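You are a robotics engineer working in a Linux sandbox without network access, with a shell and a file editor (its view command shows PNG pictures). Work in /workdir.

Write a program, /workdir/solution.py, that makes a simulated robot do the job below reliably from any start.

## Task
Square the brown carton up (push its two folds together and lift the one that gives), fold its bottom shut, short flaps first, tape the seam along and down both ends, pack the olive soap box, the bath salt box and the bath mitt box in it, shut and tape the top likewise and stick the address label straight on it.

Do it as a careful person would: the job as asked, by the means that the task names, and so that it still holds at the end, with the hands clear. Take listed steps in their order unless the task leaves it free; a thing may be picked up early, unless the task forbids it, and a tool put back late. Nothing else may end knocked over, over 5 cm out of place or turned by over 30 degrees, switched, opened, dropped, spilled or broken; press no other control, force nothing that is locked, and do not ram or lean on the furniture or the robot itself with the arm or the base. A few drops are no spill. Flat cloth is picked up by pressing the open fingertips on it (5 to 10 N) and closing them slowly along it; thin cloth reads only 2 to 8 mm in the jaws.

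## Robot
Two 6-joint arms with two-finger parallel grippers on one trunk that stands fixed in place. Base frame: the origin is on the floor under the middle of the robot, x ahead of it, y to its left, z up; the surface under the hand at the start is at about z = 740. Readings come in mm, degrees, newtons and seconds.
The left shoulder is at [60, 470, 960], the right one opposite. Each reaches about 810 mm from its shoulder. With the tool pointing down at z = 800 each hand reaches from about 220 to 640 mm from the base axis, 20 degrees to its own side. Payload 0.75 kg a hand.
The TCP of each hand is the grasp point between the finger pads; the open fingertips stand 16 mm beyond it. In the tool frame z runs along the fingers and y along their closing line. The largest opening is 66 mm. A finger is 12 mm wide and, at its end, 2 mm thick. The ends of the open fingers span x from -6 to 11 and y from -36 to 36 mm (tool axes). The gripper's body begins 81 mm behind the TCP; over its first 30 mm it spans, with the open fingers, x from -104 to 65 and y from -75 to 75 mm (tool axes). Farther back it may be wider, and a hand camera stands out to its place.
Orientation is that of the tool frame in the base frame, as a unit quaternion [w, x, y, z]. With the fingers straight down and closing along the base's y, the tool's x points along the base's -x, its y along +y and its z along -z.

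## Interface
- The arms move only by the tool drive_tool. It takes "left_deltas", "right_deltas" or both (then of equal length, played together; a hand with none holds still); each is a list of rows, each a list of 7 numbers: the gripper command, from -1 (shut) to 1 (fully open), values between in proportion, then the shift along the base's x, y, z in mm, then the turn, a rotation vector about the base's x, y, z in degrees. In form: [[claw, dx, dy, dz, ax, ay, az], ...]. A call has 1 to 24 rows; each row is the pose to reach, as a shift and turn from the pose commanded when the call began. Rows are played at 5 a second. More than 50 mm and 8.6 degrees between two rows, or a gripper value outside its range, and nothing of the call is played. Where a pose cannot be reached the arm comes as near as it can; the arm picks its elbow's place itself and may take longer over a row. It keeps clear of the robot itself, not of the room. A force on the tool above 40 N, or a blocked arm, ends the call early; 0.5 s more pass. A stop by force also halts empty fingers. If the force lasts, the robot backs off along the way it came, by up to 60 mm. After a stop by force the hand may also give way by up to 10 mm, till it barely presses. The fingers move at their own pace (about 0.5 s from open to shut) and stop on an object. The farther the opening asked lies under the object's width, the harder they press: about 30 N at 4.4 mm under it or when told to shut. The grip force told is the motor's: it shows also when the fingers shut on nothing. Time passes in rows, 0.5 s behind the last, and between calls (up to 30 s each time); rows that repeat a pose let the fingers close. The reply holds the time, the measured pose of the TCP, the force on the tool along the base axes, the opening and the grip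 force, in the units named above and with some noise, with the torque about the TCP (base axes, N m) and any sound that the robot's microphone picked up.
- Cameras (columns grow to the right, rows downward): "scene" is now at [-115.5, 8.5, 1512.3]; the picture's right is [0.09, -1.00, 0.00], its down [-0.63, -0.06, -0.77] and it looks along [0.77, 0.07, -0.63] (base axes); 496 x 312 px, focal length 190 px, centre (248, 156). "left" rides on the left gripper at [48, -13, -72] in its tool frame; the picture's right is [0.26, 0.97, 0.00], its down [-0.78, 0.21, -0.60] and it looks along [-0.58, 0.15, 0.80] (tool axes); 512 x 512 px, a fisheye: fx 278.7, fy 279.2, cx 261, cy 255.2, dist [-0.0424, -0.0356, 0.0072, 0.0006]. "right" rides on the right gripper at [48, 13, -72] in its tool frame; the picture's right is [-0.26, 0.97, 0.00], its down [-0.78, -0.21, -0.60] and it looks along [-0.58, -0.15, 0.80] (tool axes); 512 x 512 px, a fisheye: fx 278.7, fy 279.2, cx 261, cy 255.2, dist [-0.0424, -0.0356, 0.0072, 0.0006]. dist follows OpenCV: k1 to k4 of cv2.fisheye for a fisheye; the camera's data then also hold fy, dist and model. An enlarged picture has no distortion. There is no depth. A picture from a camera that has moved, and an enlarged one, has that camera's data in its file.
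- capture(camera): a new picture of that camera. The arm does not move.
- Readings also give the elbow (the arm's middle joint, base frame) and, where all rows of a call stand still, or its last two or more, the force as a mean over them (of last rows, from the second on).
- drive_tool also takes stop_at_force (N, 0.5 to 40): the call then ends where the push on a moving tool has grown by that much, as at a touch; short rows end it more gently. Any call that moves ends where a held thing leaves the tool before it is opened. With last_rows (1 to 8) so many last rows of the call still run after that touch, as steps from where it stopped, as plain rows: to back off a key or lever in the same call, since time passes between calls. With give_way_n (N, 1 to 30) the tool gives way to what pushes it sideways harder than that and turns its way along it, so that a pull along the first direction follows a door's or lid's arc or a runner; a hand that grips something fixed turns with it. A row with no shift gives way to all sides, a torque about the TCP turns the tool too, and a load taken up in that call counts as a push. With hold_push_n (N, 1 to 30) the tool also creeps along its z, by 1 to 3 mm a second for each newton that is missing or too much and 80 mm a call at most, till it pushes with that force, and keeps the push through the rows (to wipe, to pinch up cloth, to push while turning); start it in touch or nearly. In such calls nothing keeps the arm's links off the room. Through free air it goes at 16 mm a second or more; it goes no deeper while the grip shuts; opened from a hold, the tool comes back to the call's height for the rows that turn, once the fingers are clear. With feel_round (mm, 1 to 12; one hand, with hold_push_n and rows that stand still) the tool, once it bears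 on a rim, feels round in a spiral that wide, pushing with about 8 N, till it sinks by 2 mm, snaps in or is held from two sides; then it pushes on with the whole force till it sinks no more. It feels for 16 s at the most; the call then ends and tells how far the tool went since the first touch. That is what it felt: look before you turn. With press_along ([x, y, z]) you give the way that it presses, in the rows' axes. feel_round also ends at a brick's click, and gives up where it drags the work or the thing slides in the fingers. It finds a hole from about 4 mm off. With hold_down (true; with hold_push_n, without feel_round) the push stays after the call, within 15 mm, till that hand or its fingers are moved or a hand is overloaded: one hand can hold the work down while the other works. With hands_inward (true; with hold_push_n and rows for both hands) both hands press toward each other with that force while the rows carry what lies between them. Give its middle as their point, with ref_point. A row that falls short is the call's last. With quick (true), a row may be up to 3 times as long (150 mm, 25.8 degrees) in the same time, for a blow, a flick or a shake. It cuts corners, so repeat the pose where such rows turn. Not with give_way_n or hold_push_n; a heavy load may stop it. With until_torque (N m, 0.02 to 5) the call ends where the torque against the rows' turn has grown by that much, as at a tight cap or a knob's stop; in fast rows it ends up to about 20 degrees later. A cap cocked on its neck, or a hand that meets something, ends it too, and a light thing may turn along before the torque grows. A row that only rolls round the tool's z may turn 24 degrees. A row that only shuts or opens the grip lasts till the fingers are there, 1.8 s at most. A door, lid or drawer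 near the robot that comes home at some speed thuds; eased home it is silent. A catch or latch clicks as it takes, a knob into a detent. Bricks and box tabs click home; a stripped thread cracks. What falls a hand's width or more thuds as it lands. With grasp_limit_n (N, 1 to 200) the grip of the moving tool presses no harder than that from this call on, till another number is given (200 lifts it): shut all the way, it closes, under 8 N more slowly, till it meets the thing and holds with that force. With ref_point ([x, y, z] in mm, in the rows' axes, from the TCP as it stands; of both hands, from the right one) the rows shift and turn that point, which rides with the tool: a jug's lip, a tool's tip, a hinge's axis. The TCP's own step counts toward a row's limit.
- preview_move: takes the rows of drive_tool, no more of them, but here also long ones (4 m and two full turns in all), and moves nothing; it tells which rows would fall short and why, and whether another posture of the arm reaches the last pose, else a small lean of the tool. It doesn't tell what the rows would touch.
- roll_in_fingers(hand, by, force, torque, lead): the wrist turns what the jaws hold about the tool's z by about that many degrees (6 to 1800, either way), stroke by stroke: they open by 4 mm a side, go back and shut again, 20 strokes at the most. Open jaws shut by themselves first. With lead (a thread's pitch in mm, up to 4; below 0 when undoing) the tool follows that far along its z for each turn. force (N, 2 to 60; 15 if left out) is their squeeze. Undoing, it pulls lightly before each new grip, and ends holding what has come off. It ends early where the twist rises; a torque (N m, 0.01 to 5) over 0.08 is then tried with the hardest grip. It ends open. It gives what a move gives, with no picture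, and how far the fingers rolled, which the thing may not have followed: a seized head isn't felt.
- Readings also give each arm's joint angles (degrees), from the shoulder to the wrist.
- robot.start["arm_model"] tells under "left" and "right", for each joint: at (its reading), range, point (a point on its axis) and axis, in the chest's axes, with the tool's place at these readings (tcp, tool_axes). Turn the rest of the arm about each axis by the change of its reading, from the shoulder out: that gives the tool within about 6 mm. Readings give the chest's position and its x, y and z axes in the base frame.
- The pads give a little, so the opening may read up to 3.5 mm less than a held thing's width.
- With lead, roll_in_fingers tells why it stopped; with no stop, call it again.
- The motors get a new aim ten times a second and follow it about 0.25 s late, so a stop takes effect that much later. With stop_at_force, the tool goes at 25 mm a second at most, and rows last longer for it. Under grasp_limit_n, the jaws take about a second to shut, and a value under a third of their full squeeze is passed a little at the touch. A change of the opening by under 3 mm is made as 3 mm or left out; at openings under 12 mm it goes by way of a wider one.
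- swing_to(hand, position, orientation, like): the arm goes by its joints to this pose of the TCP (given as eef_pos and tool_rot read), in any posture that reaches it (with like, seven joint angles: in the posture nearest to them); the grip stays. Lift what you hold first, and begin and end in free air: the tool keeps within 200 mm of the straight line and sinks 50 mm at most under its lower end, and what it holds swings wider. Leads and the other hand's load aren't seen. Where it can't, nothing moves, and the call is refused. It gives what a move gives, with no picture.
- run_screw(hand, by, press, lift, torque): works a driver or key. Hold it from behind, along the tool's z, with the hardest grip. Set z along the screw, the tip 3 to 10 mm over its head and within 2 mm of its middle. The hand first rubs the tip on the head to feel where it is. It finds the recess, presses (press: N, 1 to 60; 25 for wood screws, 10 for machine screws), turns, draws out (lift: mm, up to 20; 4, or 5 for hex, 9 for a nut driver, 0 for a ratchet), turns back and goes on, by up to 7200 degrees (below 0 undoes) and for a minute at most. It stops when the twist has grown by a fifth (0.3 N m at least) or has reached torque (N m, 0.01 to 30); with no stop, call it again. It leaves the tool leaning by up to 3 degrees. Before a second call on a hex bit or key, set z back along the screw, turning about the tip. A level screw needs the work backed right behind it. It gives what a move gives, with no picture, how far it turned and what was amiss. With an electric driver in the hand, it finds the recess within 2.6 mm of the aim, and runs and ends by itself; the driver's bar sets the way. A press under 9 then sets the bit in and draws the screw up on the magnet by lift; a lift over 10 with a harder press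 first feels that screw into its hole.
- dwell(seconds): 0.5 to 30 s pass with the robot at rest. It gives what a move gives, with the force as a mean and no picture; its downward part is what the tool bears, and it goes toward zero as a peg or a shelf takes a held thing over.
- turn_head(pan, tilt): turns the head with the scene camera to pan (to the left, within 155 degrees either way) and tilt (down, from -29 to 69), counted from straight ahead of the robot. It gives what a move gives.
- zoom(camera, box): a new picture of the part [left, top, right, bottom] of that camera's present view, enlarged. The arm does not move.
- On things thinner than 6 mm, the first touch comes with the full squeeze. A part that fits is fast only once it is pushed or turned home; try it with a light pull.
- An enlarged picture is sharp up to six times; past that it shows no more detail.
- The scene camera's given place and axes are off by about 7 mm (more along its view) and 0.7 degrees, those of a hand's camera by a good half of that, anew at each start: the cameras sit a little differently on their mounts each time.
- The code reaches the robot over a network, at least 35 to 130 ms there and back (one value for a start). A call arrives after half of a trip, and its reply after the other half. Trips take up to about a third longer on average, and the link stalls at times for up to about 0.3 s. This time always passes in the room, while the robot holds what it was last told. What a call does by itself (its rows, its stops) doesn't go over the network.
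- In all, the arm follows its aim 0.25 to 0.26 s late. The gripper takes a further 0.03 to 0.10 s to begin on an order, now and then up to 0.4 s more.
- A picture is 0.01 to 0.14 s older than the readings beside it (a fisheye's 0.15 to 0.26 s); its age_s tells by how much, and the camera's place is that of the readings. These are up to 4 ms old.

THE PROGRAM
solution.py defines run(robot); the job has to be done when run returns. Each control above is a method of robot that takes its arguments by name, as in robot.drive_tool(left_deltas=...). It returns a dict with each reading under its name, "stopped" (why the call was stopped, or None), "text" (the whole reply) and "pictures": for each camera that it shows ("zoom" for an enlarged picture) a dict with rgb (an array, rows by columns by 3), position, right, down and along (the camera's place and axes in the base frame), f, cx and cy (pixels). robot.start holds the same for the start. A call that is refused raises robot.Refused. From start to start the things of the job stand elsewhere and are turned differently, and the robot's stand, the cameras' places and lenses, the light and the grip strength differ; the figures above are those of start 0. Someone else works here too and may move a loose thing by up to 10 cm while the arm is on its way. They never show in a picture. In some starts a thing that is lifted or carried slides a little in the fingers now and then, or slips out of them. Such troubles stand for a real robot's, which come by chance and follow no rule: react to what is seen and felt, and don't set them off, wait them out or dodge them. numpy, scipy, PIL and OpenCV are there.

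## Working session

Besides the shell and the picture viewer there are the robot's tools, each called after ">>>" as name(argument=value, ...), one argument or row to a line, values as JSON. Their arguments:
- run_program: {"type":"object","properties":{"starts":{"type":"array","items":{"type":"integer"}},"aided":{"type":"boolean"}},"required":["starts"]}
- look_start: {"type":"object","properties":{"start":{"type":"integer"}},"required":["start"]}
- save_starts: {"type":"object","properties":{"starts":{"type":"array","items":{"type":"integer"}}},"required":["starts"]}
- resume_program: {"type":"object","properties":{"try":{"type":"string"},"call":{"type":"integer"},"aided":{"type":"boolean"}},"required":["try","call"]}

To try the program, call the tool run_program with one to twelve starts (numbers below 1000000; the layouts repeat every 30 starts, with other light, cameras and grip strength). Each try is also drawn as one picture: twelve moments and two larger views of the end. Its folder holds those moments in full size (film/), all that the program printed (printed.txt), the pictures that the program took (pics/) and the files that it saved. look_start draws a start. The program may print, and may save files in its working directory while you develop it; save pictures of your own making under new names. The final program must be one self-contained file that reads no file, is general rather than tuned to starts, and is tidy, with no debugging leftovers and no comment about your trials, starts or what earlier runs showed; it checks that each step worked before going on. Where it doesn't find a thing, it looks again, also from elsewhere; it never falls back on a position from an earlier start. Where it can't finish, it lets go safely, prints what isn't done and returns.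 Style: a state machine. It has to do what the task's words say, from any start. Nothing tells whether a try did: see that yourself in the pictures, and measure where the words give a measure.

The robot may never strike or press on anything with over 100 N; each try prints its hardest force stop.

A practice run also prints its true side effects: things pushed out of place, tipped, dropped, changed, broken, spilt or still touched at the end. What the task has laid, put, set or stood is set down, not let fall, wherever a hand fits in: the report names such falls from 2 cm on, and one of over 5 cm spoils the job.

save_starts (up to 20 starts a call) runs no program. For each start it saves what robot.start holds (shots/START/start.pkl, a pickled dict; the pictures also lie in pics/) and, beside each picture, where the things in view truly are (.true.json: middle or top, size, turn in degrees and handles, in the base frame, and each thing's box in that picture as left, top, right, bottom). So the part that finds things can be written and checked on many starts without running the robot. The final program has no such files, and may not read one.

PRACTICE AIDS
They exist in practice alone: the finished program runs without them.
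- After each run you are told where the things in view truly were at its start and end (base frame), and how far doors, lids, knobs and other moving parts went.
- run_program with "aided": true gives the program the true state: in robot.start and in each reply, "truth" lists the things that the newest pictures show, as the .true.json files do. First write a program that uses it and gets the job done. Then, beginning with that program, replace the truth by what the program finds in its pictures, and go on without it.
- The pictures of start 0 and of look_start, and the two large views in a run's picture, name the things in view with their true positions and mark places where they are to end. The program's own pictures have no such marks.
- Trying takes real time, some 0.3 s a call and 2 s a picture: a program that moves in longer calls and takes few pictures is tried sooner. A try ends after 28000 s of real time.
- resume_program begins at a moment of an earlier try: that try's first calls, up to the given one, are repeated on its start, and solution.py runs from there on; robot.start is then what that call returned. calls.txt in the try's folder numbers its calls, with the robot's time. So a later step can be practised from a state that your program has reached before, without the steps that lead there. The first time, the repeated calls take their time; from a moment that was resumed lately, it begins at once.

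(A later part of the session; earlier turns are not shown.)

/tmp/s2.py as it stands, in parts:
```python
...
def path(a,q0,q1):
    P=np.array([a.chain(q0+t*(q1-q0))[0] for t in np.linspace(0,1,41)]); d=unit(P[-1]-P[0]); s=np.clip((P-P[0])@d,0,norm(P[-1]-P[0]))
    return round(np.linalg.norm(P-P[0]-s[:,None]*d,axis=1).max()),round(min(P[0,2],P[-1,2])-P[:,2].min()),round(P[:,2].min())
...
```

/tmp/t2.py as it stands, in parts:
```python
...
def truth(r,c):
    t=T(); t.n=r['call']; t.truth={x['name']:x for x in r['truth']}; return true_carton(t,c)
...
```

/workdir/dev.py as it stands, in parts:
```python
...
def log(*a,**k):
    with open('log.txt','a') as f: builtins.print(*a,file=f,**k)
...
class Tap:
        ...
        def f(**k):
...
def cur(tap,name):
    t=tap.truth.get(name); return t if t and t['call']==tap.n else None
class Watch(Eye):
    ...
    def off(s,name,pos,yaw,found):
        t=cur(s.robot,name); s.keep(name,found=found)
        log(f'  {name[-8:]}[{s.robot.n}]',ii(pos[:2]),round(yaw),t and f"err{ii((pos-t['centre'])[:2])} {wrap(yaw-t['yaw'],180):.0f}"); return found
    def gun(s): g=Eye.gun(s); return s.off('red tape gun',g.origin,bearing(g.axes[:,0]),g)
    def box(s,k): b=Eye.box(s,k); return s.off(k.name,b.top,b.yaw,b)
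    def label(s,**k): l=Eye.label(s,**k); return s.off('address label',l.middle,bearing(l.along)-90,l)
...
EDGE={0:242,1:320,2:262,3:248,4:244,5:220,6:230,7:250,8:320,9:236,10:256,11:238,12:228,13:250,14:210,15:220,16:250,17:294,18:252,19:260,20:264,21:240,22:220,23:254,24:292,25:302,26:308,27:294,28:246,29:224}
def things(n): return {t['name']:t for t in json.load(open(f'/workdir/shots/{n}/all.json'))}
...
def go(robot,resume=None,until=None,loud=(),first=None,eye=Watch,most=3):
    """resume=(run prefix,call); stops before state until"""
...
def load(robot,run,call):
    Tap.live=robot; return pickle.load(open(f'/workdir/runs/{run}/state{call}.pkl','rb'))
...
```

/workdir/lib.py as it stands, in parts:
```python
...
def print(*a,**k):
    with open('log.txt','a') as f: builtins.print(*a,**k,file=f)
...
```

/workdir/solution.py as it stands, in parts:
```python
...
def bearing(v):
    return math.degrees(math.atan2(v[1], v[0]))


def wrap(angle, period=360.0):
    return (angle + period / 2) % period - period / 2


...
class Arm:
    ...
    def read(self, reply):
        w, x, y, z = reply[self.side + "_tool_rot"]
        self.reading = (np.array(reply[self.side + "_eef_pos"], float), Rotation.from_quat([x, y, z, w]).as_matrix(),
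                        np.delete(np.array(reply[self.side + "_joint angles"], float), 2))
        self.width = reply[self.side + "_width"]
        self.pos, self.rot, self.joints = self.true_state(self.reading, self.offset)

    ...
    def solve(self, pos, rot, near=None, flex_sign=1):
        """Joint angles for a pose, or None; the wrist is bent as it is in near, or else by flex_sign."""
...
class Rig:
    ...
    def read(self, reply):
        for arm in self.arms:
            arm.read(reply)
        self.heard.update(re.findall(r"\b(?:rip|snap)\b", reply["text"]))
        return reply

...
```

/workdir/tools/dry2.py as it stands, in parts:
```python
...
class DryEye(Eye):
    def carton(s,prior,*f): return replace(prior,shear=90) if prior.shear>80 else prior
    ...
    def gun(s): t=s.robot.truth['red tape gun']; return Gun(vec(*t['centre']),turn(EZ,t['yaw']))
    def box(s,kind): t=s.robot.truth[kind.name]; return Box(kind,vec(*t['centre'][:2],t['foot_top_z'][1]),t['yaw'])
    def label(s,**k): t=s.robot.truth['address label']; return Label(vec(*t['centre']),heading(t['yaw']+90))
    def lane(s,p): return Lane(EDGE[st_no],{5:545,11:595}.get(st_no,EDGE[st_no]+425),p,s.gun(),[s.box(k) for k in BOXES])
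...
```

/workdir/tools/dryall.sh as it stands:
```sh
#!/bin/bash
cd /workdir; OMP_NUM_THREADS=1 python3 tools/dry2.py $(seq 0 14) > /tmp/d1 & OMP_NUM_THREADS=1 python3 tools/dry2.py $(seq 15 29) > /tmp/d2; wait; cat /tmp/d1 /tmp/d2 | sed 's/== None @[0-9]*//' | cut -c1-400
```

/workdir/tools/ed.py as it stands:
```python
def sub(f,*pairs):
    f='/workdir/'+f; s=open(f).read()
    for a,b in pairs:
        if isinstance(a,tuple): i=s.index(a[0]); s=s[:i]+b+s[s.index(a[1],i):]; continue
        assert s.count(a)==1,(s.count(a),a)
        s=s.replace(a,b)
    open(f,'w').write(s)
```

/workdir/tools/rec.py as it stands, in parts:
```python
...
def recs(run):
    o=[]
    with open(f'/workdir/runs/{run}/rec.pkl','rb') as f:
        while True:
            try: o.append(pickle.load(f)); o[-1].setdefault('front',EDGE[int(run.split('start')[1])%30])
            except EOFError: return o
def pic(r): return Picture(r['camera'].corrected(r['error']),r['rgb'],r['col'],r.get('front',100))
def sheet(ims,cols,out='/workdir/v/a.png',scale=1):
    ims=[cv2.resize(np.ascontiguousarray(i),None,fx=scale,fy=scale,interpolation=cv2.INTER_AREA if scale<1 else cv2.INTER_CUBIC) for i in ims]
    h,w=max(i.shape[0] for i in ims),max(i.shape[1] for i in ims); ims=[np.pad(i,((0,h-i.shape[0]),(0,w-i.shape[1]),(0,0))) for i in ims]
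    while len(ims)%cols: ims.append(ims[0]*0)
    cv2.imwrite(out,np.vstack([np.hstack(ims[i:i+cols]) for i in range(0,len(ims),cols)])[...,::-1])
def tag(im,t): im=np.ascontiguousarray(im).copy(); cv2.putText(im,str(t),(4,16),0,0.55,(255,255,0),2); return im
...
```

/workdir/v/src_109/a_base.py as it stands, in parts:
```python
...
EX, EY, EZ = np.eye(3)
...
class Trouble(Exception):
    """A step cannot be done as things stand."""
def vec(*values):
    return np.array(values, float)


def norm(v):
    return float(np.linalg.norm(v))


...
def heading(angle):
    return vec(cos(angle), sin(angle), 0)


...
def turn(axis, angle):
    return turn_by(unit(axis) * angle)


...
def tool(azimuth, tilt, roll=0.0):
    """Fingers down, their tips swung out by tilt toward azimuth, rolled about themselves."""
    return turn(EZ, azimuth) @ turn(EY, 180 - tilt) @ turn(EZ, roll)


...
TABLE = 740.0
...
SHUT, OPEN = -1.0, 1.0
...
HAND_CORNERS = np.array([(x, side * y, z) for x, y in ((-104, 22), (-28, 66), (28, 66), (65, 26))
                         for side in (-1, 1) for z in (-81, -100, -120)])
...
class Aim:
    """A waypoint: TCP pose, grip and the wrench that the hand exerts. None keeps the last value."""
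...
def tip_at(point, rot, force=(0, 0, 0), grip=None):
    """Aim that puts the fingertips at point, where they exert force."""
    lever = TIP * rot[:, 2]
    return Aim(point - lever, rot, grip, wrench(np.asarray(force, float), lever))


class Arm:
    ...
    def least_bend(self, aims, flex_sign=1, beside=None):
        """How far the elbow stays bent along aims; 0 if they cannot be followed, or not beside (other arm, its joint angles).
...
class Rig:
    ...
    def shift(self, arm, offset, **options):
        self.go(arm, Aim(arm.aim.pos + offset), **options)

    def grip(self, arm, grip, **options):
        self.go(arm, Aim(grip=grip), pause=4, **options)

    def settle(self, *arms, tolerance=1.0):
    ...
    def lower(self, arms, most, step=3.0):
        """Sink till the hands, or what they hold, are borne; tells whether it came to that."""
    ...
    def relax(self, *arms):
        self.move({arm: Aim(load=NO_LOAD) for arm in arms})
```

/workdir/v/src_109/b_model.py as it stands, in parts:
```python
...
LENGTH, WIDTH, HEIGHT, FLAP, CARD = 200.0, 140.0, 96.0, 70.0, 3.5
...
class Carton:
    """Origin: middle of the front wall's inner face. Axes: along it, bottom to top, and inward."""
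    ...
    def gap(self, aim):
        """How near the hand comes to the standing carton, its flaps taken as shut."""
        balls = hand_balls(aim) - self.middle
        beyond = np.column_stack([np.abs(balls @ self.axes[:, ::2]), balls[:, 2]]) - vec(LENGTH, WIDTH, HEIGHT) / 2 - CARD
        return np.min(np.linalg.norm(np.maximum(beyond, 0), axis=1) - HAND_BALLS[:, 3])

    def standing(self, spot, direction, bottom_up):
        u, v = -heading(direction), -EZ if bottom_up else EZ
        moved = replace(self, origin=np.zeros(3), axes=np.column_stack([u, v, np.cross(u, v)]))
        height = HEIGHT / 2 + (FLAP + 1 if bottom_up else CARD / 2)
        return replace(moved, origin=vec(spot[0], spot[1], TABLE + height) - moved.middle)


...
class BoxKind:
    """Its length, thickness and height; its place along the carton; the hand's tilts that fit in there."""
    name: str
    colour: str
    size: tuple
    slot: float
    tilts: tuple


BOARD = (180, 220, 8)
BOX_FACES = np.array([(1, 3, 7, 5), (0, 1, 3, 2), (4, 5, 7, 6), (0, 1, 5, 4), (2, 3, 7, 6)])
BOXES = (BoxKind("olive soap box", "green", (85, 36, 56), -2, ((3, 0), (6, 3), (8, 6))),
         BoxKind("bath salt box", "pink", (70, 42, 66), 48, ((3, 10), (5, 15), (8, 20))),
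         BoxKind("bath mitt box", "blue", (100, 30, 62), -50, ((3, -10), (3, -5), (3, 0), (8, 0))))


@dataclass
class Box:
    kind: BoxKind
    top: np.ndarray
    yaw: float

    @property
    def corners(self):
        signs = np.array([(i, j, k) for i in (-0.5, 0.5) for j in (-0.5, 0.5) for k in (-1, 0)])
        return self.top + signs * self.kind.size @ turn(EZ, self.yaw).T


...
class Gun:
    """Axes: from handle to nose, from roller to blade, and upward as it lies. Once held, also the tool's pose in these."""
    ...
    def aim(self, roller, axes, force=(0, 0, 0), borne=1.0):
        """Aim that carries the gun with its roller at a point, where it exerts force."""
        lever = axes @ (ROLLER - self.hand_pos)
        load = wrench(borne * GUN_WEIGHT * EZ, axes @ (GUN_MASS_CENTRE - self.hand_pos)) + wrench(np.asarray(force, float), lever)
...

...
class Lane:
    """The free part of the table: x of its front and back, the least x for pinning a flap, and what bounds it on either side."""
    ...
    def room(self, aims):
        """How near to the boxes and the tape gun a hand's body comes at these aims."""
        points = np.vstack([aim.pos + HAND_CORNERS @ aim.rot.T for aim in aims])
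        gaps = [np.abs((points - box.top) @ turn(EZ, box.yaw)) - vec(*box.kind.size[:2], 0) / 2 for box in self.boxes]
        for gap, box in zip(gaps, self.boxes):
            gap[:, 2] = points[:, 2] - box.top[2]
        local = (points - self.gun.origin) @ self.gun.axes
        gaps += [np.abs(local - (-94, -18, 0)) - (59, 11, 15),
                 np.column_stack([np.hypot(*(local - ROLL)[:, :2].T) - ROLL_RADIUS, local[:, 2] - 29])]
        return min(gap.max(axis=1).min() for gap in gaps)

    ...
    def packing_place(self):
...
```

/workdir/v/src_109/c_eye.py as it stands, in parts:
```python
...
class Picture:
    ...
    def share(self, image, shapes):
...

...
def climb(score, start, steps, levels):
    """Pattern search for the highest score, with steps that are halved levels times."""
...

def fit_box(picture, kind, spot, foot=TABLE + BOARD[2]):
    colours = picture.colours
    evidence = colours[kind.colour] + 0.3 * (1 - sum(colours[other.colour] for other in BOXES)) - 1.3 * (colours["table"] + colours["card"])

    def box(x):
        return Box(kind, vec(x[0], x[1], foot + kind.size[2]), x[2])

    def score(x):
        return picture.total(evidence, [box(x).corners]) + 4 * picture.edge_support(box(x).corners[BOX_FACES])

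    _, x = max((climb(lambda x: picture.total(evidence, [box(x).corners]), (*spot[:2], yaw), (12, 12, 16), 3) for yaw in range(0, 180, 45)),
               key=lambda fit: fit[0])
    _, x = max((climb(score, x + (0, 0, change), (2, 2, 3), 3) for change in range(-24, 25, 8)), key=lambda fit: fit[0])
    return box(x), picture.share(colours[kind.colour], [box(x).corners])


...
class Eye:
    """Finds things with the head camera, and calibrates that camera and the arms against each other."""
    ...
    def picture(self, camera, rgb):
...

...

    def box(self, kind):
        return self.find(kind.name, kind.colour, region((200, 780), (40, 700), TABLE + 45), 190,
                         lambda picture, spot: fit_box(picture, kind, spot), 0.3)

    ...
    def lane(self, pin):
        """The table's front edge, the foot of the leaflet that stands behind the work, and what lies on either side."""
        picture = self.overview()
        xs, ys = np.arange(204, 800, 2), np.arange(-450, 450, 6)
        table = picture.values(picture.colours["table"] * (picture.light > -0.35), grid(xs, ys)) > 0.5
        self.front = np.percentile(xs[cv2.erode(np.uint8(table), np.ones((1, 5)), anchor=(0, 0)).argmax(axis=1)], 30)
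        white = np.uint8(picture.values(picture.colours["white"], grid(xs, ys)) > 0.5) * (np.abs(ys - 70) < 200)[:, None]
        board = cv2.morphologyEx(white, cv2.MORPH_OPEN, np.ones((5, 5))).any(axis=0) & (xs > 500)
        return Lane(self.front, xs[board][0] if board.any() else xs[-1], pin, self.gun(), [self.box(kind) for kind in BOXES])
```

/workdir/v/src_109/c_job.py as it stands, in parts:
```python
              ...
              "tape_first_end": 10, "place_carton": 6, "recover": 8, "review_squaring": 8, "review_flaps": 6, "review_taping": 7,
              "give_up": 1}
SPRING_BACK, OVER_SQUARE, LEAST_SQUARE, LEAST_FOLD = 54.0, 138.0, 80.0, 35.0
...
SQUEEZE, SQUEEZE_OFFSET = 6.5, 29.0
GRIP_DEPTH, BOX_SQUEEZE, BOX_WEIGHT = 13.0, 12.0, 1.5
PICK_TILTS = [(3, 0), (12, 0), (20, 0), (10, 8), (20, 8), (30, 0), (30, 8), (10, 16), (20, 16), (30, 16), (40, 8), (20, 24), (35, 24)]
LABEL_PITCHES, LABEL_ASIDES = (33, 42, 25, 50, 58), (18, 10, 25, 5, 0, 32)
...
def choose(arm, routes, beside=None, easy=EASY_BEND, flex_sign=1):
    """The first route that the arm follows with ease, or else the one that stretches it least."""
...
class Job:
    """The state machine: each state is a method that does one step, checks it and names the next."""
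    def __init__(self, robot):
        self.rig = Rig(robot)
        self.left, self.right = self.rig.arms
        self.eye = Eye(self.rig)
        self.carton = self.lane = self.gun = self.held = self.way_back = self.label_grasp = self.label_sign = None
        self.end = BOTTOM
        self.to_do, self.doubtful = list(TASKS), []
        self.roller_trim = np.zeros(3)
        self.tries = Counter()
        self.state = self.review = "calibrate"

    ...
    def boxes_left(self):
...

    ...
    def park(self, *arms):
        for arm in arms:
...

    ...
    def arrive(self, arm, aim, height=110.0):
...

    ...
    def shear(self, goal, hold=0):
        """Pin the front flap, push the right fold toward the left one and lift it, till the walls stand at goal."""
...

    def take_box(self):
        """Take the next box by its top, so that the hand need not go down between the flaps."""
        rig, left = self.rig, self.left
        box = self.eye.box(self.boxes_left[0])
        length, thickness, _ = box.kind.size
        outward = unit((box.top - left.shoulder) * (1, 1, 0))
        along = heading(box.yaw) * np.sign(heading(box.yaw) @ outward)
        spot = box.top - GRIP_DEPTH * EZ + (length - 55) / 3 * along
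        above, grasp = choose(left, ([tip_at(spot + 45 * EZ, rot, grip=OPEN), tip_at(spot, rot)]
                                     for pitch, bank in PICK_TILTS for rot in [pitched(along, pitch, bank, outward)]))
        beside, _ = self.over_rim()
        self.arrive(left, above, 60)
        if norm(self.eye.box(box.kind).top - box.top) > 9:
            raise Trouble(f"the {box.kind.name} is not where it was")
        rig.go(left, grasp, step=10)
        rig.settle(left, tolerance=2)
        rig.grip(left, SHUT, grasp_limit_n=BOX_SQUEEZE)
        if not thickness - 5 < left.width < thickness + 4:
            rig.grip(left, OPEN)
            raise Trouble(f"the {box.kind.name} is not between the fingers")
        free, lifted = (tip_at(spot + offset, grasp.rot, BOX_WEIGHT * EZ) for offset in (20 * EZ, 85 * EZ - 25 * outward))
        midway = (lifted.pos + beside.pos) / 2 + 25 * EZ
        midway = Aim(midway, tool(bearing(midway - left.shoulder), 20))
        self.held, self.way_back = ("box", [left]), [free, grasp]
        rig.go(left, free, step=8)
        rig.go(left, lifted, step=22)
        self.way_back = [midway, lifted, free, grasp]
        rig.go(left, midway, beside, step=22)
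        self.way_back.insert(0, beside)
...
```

View /workdir/v/a.png

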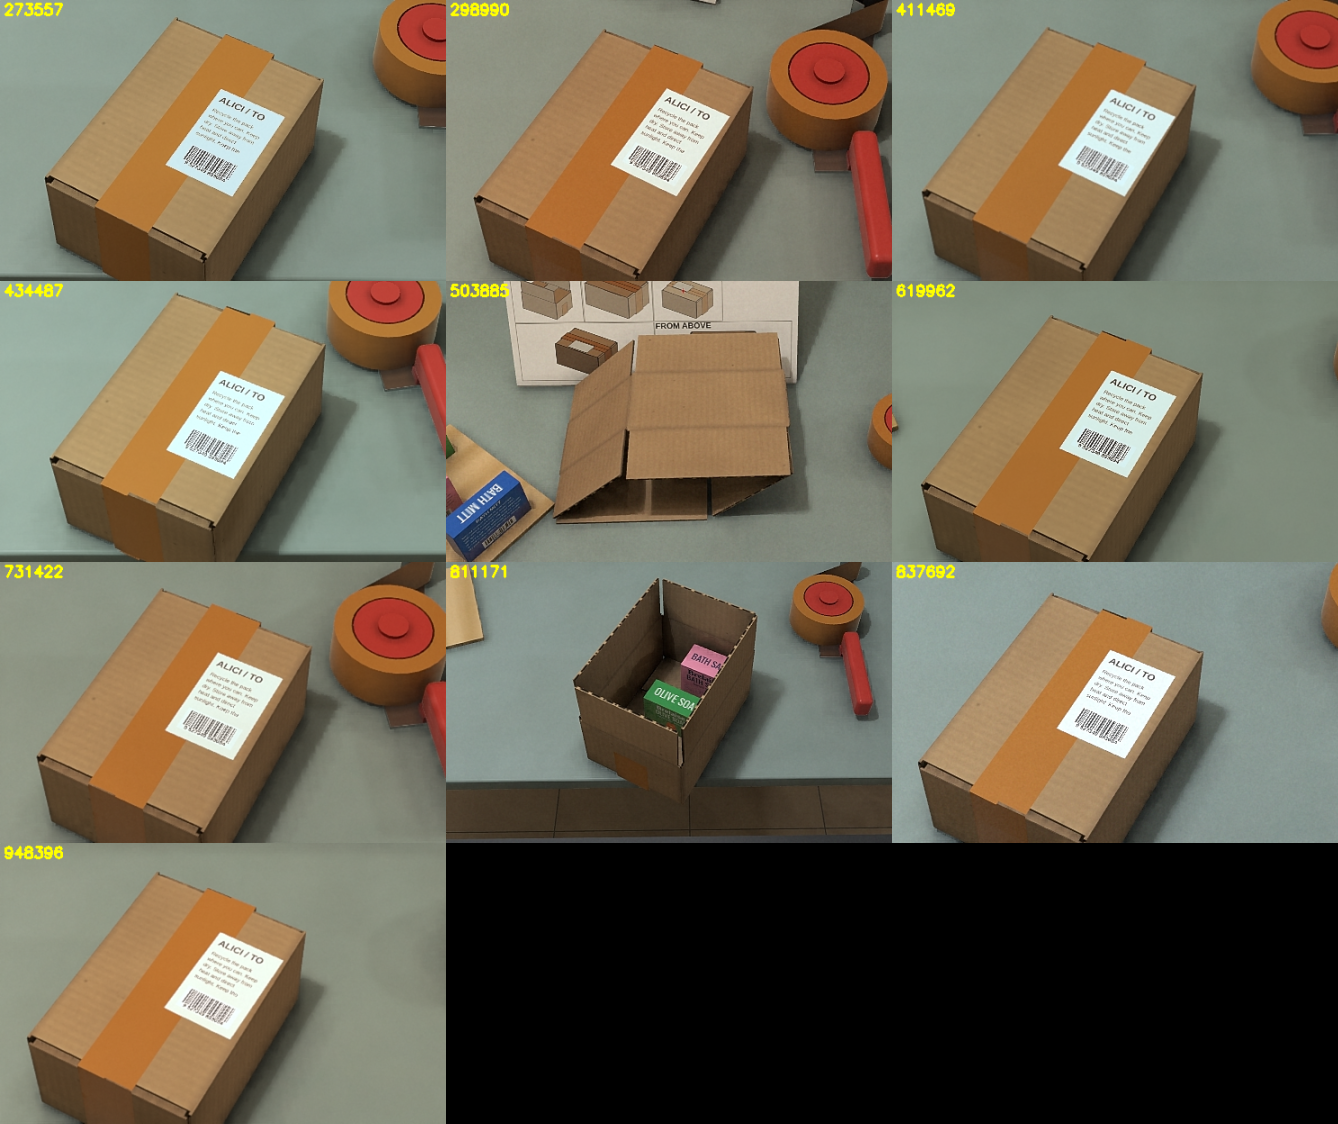

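```bash
cd /workdir
grep -h -A3 "set down" runs/10[38]_*/log.txt | grep -v "^--" | grep -v "look\[" | cut -c1-110 | head -60; grep -l "held thing left" runs/*/printed.txt runs/*/log.txt 2>/dev/null | while read f; do echo $f $(grep -h "held thing left" $f | grep -v "^\[" | cut -c1-75 | tr '\n' '|'); done
python3 - <<'E'
import json
for n in (1,2,3,5):
    T={t['name']:t for t in json.load(open(f'/workdir/shots/{n}/all.json'))}
    print(n,[(k[:10],[round(x) for x in t['centre'][:2]],t['yaw']) for k,t in T.items() if 'box' in k or 'board' in k])
E
```

```text
  set down -2.4754848742313698 35.9
  box[388] slot,w (4,-22) [744.0, 800.0] yaw 0 tilt 0
== place_carton @390
  set down 43.87123418636406 41.6
!! set box in: the bath salt box has not come to stand in the carton
== recover @414
== review_packing @422
  set down 5.9048410936089795 41.6
  box[455] slot,w (65,-30) [747.0, 813.0] yaw -1 tilt 0
== place_carton @457
  set down 9.954939737935206 28.9
  box[486] slot,w (-50,-13) [747.0, 809.0] yaw 0 tilt 0
== place_carton @488
  set down -2.1886256358405944 35.7
  box[370] slot,w (-7,-17) [744.0, 800.0] yaw 0 tilt 0
== place_carton @372
  set down 5.113310930210105 41.2
  box[400] slot,w (56,-27) [747.0, 813.0] yaw 0 tilt 0
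== place_carton @402
  set down 10.565830926203148 29.0
  box[431] slot,w (-62,-10) [747.0, 809.0] yaw 0 tilt 0
== place_carton @433
  set down -4.508340714215137 35.8
  box[387] slot,w (3,-13) [744.0, 800.0] yaw 0 tilt 0
== place_carton @389
  set down 6.552455415041095 41.7
  box[417] slot,w (63,-17) [747.0, 813.0] yaw 0 tilt 0
== place_carton @419
  set down 10.482243540423156 29.1
  box[448] slot,w (-48,-5) [747.0, 809.0] yaw -1 tilt 0
== place_carton @450
  set down -5.574942590189494 35.7
  box[424] slot,w (-2,-13) [744.0, 800.0] yaw 0 tilt 0
== place_carton @426
  set down 4.518837566847196 41.2
  box[454] slot,w (56,-19) [747.0, 813.0] yaw 1 tilt 0
== place_carton @456
  set down 9.589560593137207 28.9
  box[484] slot,w (-55,-6) [747.0, 809.0] yaw 0 tilt 0
== place_carton @486
  set down -4.344783332074485 35.9
  box[368] slot,w (1,-18) [744.0, 800.0] yaw 1 tilt 0
== place_carton @370
  set down 3.930817222316932 41.4
  box[398] slot,w (65,-24) [747.0, 813.0] yaw 2 tilt 0
== place_carton @400
  set down 10.55982820084273 29.1
  box[428] slot,w (-51,-12) [747.0, 809.0] yaw 0 tilt 0
== place_carton @430
  set down 7.0672116657771085 35.9
  box[375] slot,w (0,-4) [744.0, 800.0] yaw 0 tilt 0
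== place_carton @377
  set down 5.492563803178655 41.9
  box[407] slot,w (56,-19) [747.0, 813.0] yaw 1 tilt 0
== place_carton @409
  set down 11.737522570330043 29.2
  box[438] slot,w (-52,-5) [747.0, 809.0] yaw -2 tilt 0
== place_carton @440
  set down -2.2286745630367477 35.8
  box[387] slot,w (0,-16) [744.0, 800.0] yaw 0 tilt 0
runs/097_start155199/printed.txt tape first end: a move was stopped (stopped in row 1 (right hand): the held|
runs/101_start402950/printed.txt take box: a move was stopped (stopped in row 3 (left hand): the held thing |
runs/101_start808482/printed.txt take box: a move was stopped (stopped in row 4 (left hand): the held thing |
runs/109_start946648/printed.txt take box: a move was stopped (stopped in row 4 (left hand): the held thing |
runs/110_start811171/printed.txt take box: a move was stopped (stopped in row 3 (left hand): the held thing |take box: a move was stopped (stopped in row 4 (left hand): the held thing |
runs/110_start837692/printed.txt take box: a move was stopped (stopped in row 1 (left hand): the held thing |
runs/085_start199203/log.txt !! take box: a move was stopped (stopped in row 4 (left hand): the held thi|!! take box: a move was stopped (stopped in row 3 (left hand): the held thi|!! take box: a move was stopped (stopped in row 4 (left hand): the held thi|
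runs/085_start318433/log.txt !! take box: a move was stopped (stopped in row 4 (left hand): the held thi|
runs/098_start155199/log.txt !! return gun: a move was stopped (stopped in row 20 (right hand): the held|
runs/103_start714687/log.txt !! take box: a move was stopped (stopped in row 1 (left hand): the held thi|!! take box: a move was stopped (stopped in row 4 (left hand): the held thi|
runs/108_start661026/log.txt !! take box: a move was stopped (stopped in row 3 (left hand): the held thi|
1 [('olive soap', [603, 348], 19.0), ('bath salt ', [616, 435], 19.0), ('bath mitt ', [558, 497], 19.0)]
2 [('olive soap', [475, 310], 98.0), ('bath salt ', [393, 339], 98.0), ('bath mitt ', [320, 294], 98.0), ('gift board', [395, 320], 98.0)]
3 [('olive soap', [395, 375], -132.0), ('bath salt ', [426, 293], -132.0), ('bath mitt ', [507, 267], -132.0), ('gift board', [439, 308], -132.0)]
5 [('olive soap', [419, 434], 142.0), ('bath salt ', [339, 397], 142.0), ('bath mitt ', [319, 314], 142.0)]
```

```bash
cd /workdir && tail -n 32 runs/110_start503885/calls.txt | head -3; wc -l runs/110_start503885/calls.txt; sed -n 168,200p runs/110_start503885/calls.txt | tr '\n' ';'; python3 - <<'E'
import sys; sys.path.insert(0,'/workdir/tools')
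from rec import *
import glob
fs=sorted(glob.glob('/workdir/runs/110_start811171/pics/*_zoom.png'),key=lambda p:int(p.split('/')[-1].split('_')[0]))
print([f.split('/')[-1][:3] for f in fs[-34:]])
sheet([tag(cv2.imread(f)[...,::-1],f.split('/')[-1][:3]) for f in fs[-34:-14]],5,scale=0.55)
E
```

```text
170 235.8 s drive_tool
171 236.8 s drive_tool
172 237.7 s drive_tool
201 runs/110_start503885/calls.txt
168 233.9 s drive_tool;169 234.8 s drive_tool;170 235.8 s drive_tool;171 236.8 s drive_tool;172 237.7 s drive_tool;173 238.9 s drive_tool;174 240.5 s drive_tool;175 242.7 s drive_tool;176 248.1 s drive_tool;177 250.8 s drive_tool;178 254.8 s drive_tool;179 258.8 s drive_tool;180 260.4 s drive_tool;181 262.8 s drive_tool;182 266.8 s swing_to;183 269.1 s swing_to;184 269.1 s zoom;185 270.4 s drive_tool;186 270.4 s zoom;187 271.6 s zoom;188 271.8 s zoom;189 272.8 s drive_tool;190 272.9 s zoom;191 274.0 s zoom;192 274.2 s zoom;193 275.2 s drive_tool;194 275.3 s zoom;195 276.4 s zoom;196 276.6 s zoom;197 277.7 s drive_tool;198 277.8 s zoom;199 279.0 s zoom;200 279.2 s zoom;['441', '444', '445', '452', '453', '470', '471', '472', '475', '476', '485', '486', '487', '488', '489', '492', '493', '501', '502', '503', '504', '505', '508', '509', '517', '518', '519', '520', '521', '524', '525', '534', '535', '536']
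```

View /workdir/v/a.png

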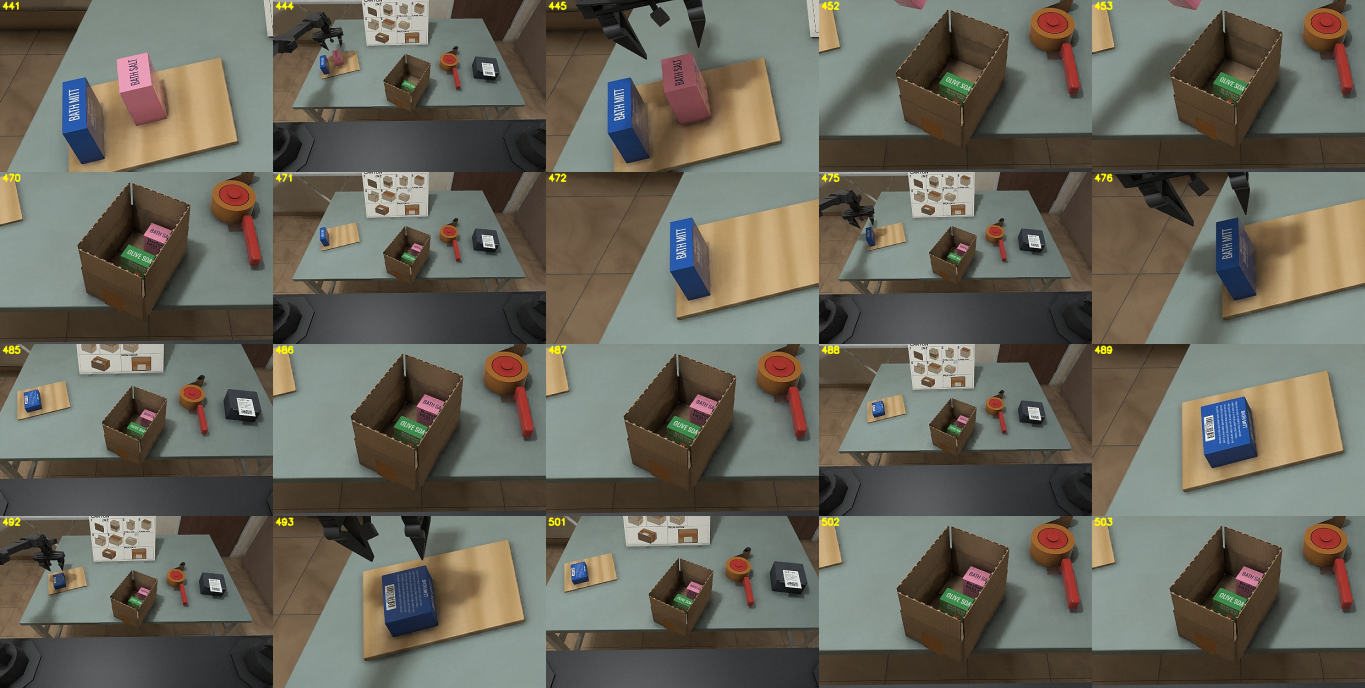

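```bash
cd /workdir && cat tools/ed.py && nproc && python3 - <<'E'
import sys; sys.path.insert(0,'/workdir/tools')
from ed import sub
sub('src/b_model.py',
("""    size: tuple
    slot: float
    tilts: tuple

""","""    size: tuple
    slot: float
    tilts: tuple

    @property
    def stances(self):
        \"\"\"Its measures upright, on its broad side and on its end.\"\"\"
        length, thickness, height = self.size
        return self.size, (length, height, thickness), (height, thickness, length)

"""),
("""class Box:
    kind: BoxKind
    top: np.ndarray
    yaw: float
""","""class Box:
    kind: BoxKind
    size: tuple
    top: np.ndarray
    yaw: float
"""),
("signs * self.kind.size @","signs * self.size @"),
("vec(*box.kind.size[:2], 0) / 2","vec(*box.size[:2], 0) / 2"))
sub('src/c_eye.py',
("def fit_box(picture, kind, spot, foot=TABLE + BOARD[2]):\n    colours = picture.colours\n",
 "def fit_stance(picture, kind, size, spot):\n    \"\"\"A box that has fallen may lie on the board or beside it.\"\"\"\n    colours, foot = picture.colours, TABLE + BOARD[2] / (1 if size == kind.size else 2)\n"),
("return Box(kind, vec(x[0], x[1], foot + kind.size[2]), x[2])","return Box(kind, size, vec(x[0], x[1], foot + size[2]), x[2])"),
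("""    _, x = max((climb(score, x + (0, 0, change), (2, 2, 3), 3) for change in range(-24, 25, 8)), key=lambda fit: fit[0])
    return box(x), picture.share(colours[kind.colour], [box(x).corners])
""","""    best, x = max((climb(score, x + (0, 0, change), (2, 2, 3), 3) for change in range(-24, 25, 8)), key=lambda fit: fit[0])
    return box(x), best


def fit_box(picture, kind, sizes, spot):
    \"\"\"The box with the first of these measures, or with others where they fit plainly better.\"\"\"
    fits = [fit_stance(picture, kind, size, spot) for size in sizes]
    box, _ = max(fits, key=lambda fit: fit[1] * (1.06 if fit is fits[0] else 1))
    return box, picture.share(picture.colours[kind.colour], [box.corners])
"""),
("""    def box(self, kind):
""","""    def box(self, kind, sizes):
"""),
("fit_box(picture, kind, spot), 0.3)","fit_box(picture, kind, sizes, spot), 0.3)"),
("[self.box(kind) for kind in BOXES]","[self.box(kind, [kind.size]) for kind in BOXES]"))
E
cat > /tmp/stance.py <<'E'
import sys,glob,time; sys.path.insert(0,'/workdir/tools')
from rec import *
from multiprocessing import Pool
cv2.setNumThreads(1)
def one(d):
    out=[]; run=d.split('/')[-1]; seen=set()
    try: R=recs(run)
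    except Exception as e: return out
    last=None
    for r in R:
        k=next((k for k in BOXES if k.name==r['kind']),None)
        if k is None: continue
        relook=last is not None and last[0]==k and r['call']-last[1]<8; last=(k,r['call'])
        if relook or r['call']<100: continue
        p=pic(r); spot=r['found'].top; t=time.time()
        s=[fit_stance(p,k,z,spot)[1] for z in k.stances]
        out.append((k.name,run,r['call'],s[1]/s[0],s[2]/s[0],s[0],time.time()-t))
    return out
ds=[d for n in ('095','096','098','103','108') for d in glob.glob(f'/workdir/runs/{n}_start*')]
with Pool(4) as P: O=sum(P.map(one,ds),[])
for k in BOXES:
    A=np.array([o[3:] for o in O if o[0]==k.name]); print(k.name,len(A)); 
    for j in range(4): print('  ',np.round(np.percentile(A[:,j],(0,10,50,90,100)),2).tolist())
E
time python3 /tmp/stance.py
```

```text
def sub(f,*pairs):
    f='/workdir/'+f; s=open(f).read()
    for a,b in pairs:
        if isinstance(a,tuple): i=s.index(a[0]); s=s[:i]+b+s[s.index(a[1],i):]; continue
        assert s.count(a)==1,(s.count(a),a)
        s=s.replace(a,b)
    open(f,'w').write(s)
2
olive soap box 42
   [0.48, 0.53, 0.81, 0.95, 0.99]
   [0.44, 0.47, 0.73, 0.8, 0.91]
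   [5561.9, 5731.63, 7111.52, 8279.49, 9043.36]
   [0.43, 0.73, 0.91, 1.12, 1.17]
bath salt box 42
   [0.33, 0.43, 0.73, 0.87, 0.92]
   [0.91, 0.93, 0.95, 0.96, 0.97]
   [6492.66, 8149.3, 9412.93, 11272.26, 12044.17]
   [0.47, 0.52, 0.94, 1.08, 1.25]
bath mitt box 40
   [0.09, 0.1, 0.62, 0.88, 0.92]
   [0.27, 0.35, 0.49, 0.94, 0.96]
   [6222.67, 7232.68, 9276.89, 11277.46, 11708.38]
   [0.46, 0.51, 0.97, 1.16, 1.31]
real	0m35.226s
user	1m0.941s
sys	0m2.717s
```

```bash
cd /workdir && python3 - <<'E'
import sys; sys.path.insert(0,'/workdir/tools')
from ed import sub
sub('src/c_job.py',
("self.way_back = self.label_grasp","self.way_back = self.box = self.label_grasp"),
("""        box = self.eye.box(self.boxes_left[0])
        length, thickness, _ = box.kind.size
""","""        kind = self.boxes_left[0]
        self.box = box = self.eye.box(kind, kind.stances if self.attempt > 1 else [kind.size])
        if box.size != kind.size:
            return "tip_box"
        length, thickness, _ = box.size
"""),
("""        if norm(self.eye.box(box.kind).top - box.top) > 9:
            raise Trouble(f"the {box.kind.name} is not where it was")
        rig.go(left, grasp, step=10)
        rig.settle(left, tolerance=2)
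        rig.grip(left, SHUT, grasp_limit_n=BOX_SQUEEZE)
        if not thickness - 5 < left.width < thickness + 4:
            rig.grip(left, OPEN)
            raise Trouble(f"the {box.kind.name} is not between the fingers")
""","""        if norm(self.eye.box(kind, [box.size]).top - box.top) > 9:
            raise Trouble(f"the {kind.name} is not where it was")
        rig.go(left, grasp, step=10)
        rig.settle(left, tolerance=2)
        self.grip_box()
"""),
("        length, thickness, _ = box.size\n",""),
("(length - 55) / 3 * along","(box.size[0] - 55) / 3 * along"),
("""    def take_box(self):
""","""    def grip_box(self):
        self.rig.grip(self.left, SHUT, grasp_limit_n=BOX_SQUEEZE)
        if not -5 < self.left.width - self.box.size[1] < 4:
            self.rig.grip(self.left, OPEN)
            raise Trouble(f"the {self.box.kind.name} is not between the fingers")

    def tipping_routes(self):
        \"\"\"Ways to pinch the fallen box at an upper edge and to set it on its first place with that edge's other face up.\"\"\"
        box, home = self.box, self.lane.boxes[BOXES.index(self.box.kind)]
        length, width, height = box.size
        sweep = 8 * (width > 50)

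        def taking(direction, pitch, roll):
            \"\"\"Where the jaws barely span the box, one finger goes ahead and sweeps up to it.\"\"\"
            spot, rot = box.top - (length / 2 - EDGE_GRIP) * heading(direction) - EDGE_GRIP * EZ, tool(direction, pitch, roll)
            banked = rot @ turn(EX, 1.8 * sweep)
            return [*(tip_at(spot + rot @ vec(0, aside * sweep, -back), held, grip=OPEN)
                      for aside, back, held in ((1, 70, banked), (1, 21, banked), (-1, 21, banked), (-1, 11, rot), (-0.7, 0, rot))),
                    *(tip_at(np.append(spot[:2], z), rot, BOX_WEIGHT * EZ, SHUT) for z in (spot[2] + 20, TIPPING_Z))]

        def setting(direction, pitch, roll):
            spot = home.top - (height / 2 - EDGE_GRIP) * heading(direction)
            return [tip_at(np.append(spot[:2], z), tool(direction, pitch, roll), BOX_WEIGHT * EZ)
                    for z in (TIPPING_Z, TABLE + BOARD[2] + length - EDGE_GRIP + 8)]

        others = replace(self.lane, boxes=[other for other in self.lane.boxes if other.kind in self.boxes_left[1:]])
        for astray, (pitch, roll), start, end in itertools.product((0, 20, -20, 40, -40), TIPPING_GRASPS, (0, 180), (0, 180)):
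            route = taking(box.yaw + start, pitch, roll) + setting(home.yaw + end + astray, 90 - pitch, roll + 180)
            lowest = min(np.min((aim.pos + HAND_CORNERS @ aim.rot.T)[:, 2]) for aim in route)
            if min(lowest - TABLE - BOARD[2], others.room(route), *(self.carton.gap(Aim(aim.pos - FLAP * EZ, aim.rot)) for aim in route)) > 8:
                yield route

    def tip_box(self):
        \"\"\"A fallen box is tipped a quarter turn: from its broad side onto its end, and from there upright.\"\"\"
        rig, left = self.rig, self.left
        before, *entering, grasp, free, lifted, turned, low = choose(left, self.tipping_routes())
        self.arrive(left, before, 60)
        rig.settle(left, tolerance=2)
        rig.go(left, *entering, grasp, step=6, swivel=3)
        self.grip_box()
        self.held, self.way_back = ("box", [left]), [free, grasp]
        rig.go(left, free, lifted, step=14)
        self.way_back.insert(0, lifted)
        rig.go(left, turned, low, step=14)
        rig.lower([left], 24)
        rig.relax(left)
        rig.grip(left, OPEN, grasp_limit_n=200)
        self.held = None
        rig.shift(left, 30 * EZ, step=6)
        rig.shift(left, 50 * EZ)
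        self.park(left)
        return "take_box"

    def take_box(self):
"""),
("GRIP_DEPTH, BOX_SQUEEZE, BOX_WEIGHT = 13.0, 12.0, 1.5\n","GRIP_DEPTH, EDGE_GRIP, BOX_SQUEEZE, BOX_WEIGHT = 13.0, 16.0, 12.0, 1.5\nTIPPING_Z, TIPPING_GRASPS = TABLE + 160, ((45, 0), (35, 0), (45, 180), (55, 180), (35, 180), (25, 180), (25, 0), (55, 0))\n"),
('"give_up": 1}','"take_box": 9, "tip_box": 6, "give_up": 1}'))
sub('dev.py',("    def box(s,k): b=Eye.box(s,k); return s.off(k.name,b.top,b.yaw,b)","""    def box(s,k,sizes):
        b=Eye.box(s,k,sizes)
        if len(sizes)>1: t=cur(s.robot,k.name); log('  stance',b.size,t and (t['foot_top_z'],t['tilt']))
        return s.off(k.name,b.top,b.yaw,b)"""))
sub('tools/dry2.py',("def box(s,kind): t=s.robot.truth[kind.name]; return Box(kind,vec","def box(s,kind,sizes=None): t=s.robot.truth[kind.name]; return Box(kind,kind.size,vec"))
E
cat > /tmp/reach.py <<'E'
import sys,time; sys.path.insert(0,'/workdir/tools')
from rec import *
from multiprocessing import Pool
class Fake:
    def __init__(s,st): s.start=st
def one(n):
    st=pickle.load(open(f'/workdir/shots/{n}/start.pkl','rb')); T=things(n); r=np.random.default_rng(n)
    j=Job(Fake(st)); g=T['red tape gun']
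    j.lane=Lane(EDGE[n],EDGE[n]+425,340,Gun(vec(*g['centre']),turn(EZ,g['yaw'])),[Box(k,k.size,vec(*T[k.name]['centre'][:2],748+k.size[2]),T[k.name]['yaw']) for k in BOXES])
    j.carton=Carton(np.zeros(3),np.eye(3),90).standing(*j.lane.packing_place(),False); out=[]
    for i in (0,2):
        k=BOXES[i]; j.to_do=[f'pack the {b.name}' for b in BOXES[i:]]; h=j.lane.boxes[i]
        for s in (1,2):
            size=k.stances[s]; side=r.choice((-1,1)) if i==2 else np.sign((h.top-j.lane.boxes[1].top)@heading(h.yaw+90))
            j.box=Box(k,size,np.append((h.top+(s==1)*(side*40*heading(h.yaw+90)+r.normal(size=3)*8))[:2],744+size[2]),h.yaw+r.normal()*10*(s==1)+90*(s==2))
            R=list(j.tipping_routes()); b=[next((x for x in (j.left.least_bend(q,sg) for q in R) if x>44),0) for sg in (1,-1)]
            out.append((len(R),round(b[0]),round(b[1])))
    return n,out
with Pool(2) as P:
    for o in P.map(one,range(30)): print(*o)
E
time python3 /tmp/reach.py
```

```text
0 [(138, 44, 70), (120, 55, 78), (120, 102, 102), (140, 98, 99)]
1 [(138, 77, 96), (120, 79, 80), (120, 0, 0), (140, 83, 83)]
2 [(100, 46, 52), (108, 55, 0), (46, 0, 0), (88, 140, 89)]
3 [(138, 70, 121), (116, 91, 91), (69, 49, 68), (100, 86, 51)]
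4 [(138, 134, 0), (120, 52, 97), (120, 119, 120), (140, 104, 56)]
5 [(138, 56, 133), (120, 69, 77), (110, 86, 148), (107, 81, 109)]
6 [(138, 48, 138), (120, 61, 75), (95, 110, 111), (124, 108, 55)]
7 [(138, 80, 137), (120, 85, 82), (120, 47, 111), (140, 50, 72)]
8 [(134, 84, 66), (112, 85, 0), (48, 115, 115), (42, 48, 0)]
9 [(57, 0, 0), (40, 84, 84), (120, 119, 120), (140, 73, 62)]
10 [(138, 81, 127), (120, 87, 88), (120, 50, 86), (140, 88, 67)]
11 [(138, 0, 0), (120, 90, 62), (48, 0, 0), (65, 92, 92)]
12 [(138, 78, 92), (120, 91, 48), (65, 56, 94), (75, 114, 0)]
13 [(138, 126, 124), (90, 88, 77), (120, 116, 121), (140, 92, 56)]
14 [(138, 75, 145), (120, 73, 97), (52, 67, 0), (56, 56, 77)]
15 [(58, 0, 0), (40, 76, 117), (120, 59, 0), (140, 121, 91)]
16 [(138, 59, 142), (120, 57, 80), (96, 47, 118), (64, 111, 70)]
17 [(138, 62, 48), (120, 64, 0), (120, 90, 101), (140, 102, 57)]
18 [(136, 93, 111), (114, 90, 90), (120, 119, 126), (140, 84, 62)]
19 [(138, 48, 71), (120, 55, 73), (120, 94, 91), (140, 79, 88)]
20 [(124, 120, 129), (66, 92, 65), (120, 124, 125), (140, 87, 87)]
21 [(118, 79, 136), (120, 87, 88), (120, 61, 96), (140, 49, 73)]
22 [(138, 133, 138), (120, 51, 99), (120, 129, 133), (140, 104, 75)]
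23 [(138, 53, 53), (120, 90, 51), (116, 59, 108), (122, 118, 69)]
24 [(138, 0, 0), (120, 70, 62), (120, 47, 57), (140, 68, 69)]
25 [(56, 122, 117), (40, 65, 66), (120, 94, 94), (140, 92, 0)]
26 [(138, 89, 94), (120, 75, 0), (120, 108, 0), (120, 91, 91)]
27 [(138, 119, 109), (120, 101, 64), (120, 50, 0), (140, 88, 89)]
28 [(138, 0, 0), (120, 66, 51), (120, 64, 71), (138, 80, 80)]
29 [(118, 72, 48), (116, 0, 0), (120, 98, 98), (138, 71, 0)]
real	0m17.307s
user	0m30.246s
sys	0m0.160s
```

```bash
cd /workdir && md5sum solution.py v/solution_109.py && diff -rq src v/src_109; grep -n "def tip_box\|def tipping_routes\|def grip_box" src/c_job.py
cat > /tmp/reach2.py <<'E'
exec(open('/tmp/reach.py').read().split('with Pool')[0].replace("out.append((len(R),round(b[0]),round(b[1])))","""out.append(0)
            if not max(b):
                P=[max(j.left.least_bend(q[:7],sg) for q in R for sg in (1,-1)),max(j.left.least_bend(q[7:],sg) for q in R for sg in (1,-1))]
                rad=j.box.top-j.left.shoulder
                print(n,i,s,len(R),ii(j.box.top),'r',round(norm(rad[:2])),'yaw-radial',round(wrap(j.box.yaw-bearing(rad),180)),'pick,place',np.round(P))
                q=R[0]; print('    ',[None if (x:=j.left.solve(a.pos,a.rot)) is None else ii(x[2:]) for a in (q[0],q[4],q[6],q[7],q[8])])"""))
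for n in (1,2,9,11,15,24,28,29): one(n)
E
python3 /tmp/reach2.py
```

```text
9d8b6129301eec638f66784d4ddefeab  solution.py
9d8b6129301eec638f66784d4ddefeab  v/solution_109.py
Files src/b_model.py and v/src_109/b_model.py differ
Files src/c_eye.py and v/src_109/c_eye.py differ
Files src/c_job.py and v/src_109/c_job.py differ
999:    def grip_box(self):
1005:    def tipping_routes(self):
1031:    def tip_box(self):
1 2 1 120 (547,535,774) r 492 yaw-radial 4 pick,place [133. 130.]
     ['(140,135,27,-143)', None, '(127,-52,6,57)', '(117,-64,18,-100)', '(120,-100,16,-63)']
2 2 1 46 (276,296,774) r 277 yaw-radial -46 pick,place [  0. 167.]
     ['(139,47,61,-142)', None, '(148,55,59,-124)', '(141,61,52,60)', '(144,74,46,42)']
9 0 1 57 (479,154,780) r 525 yaw-radial 33 pick,place [  0. 127.]
     [None, None, None, '(112,-63,24,-97)', '(115,-92,21,-65)']
11 0 1 138 (509,417,780) r 452 yaw-radial 1 pick,place [140. 139.]
     [None, None, None, None, None]
11 2 1 48 (484,183,774) r 512 yaw-radial 40 pick,place [  0. 127.]
     [None, None, None, None, None]
15 0 1 58 (286,231,780) r 329 yaw-radial 12 pick,place [  0. 165.]
     ['(172,163,39,-163)', None, '(155,-76,19,94)', '(154,-85,11,-83)', '(159,-154,27,-12)']
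24 0 1 138 (700,471,780) r 640 yaw-radial -80 pick,place [ 0. 95.]
     [None, None, None, None, None]
28 0 1 138 (630,383,780) r 577 yaw-radial -82 pick,place [ 41. 107.]
     ['(34,-46,90,120)', None, None, None, None]
29 0 2 116 (494,328,829) r 457 yaw-radial -3 pick,place [137. 120.]
     [None, None, None, '(83,-42,84,-59)', '(86,-44,75,-49)']
```

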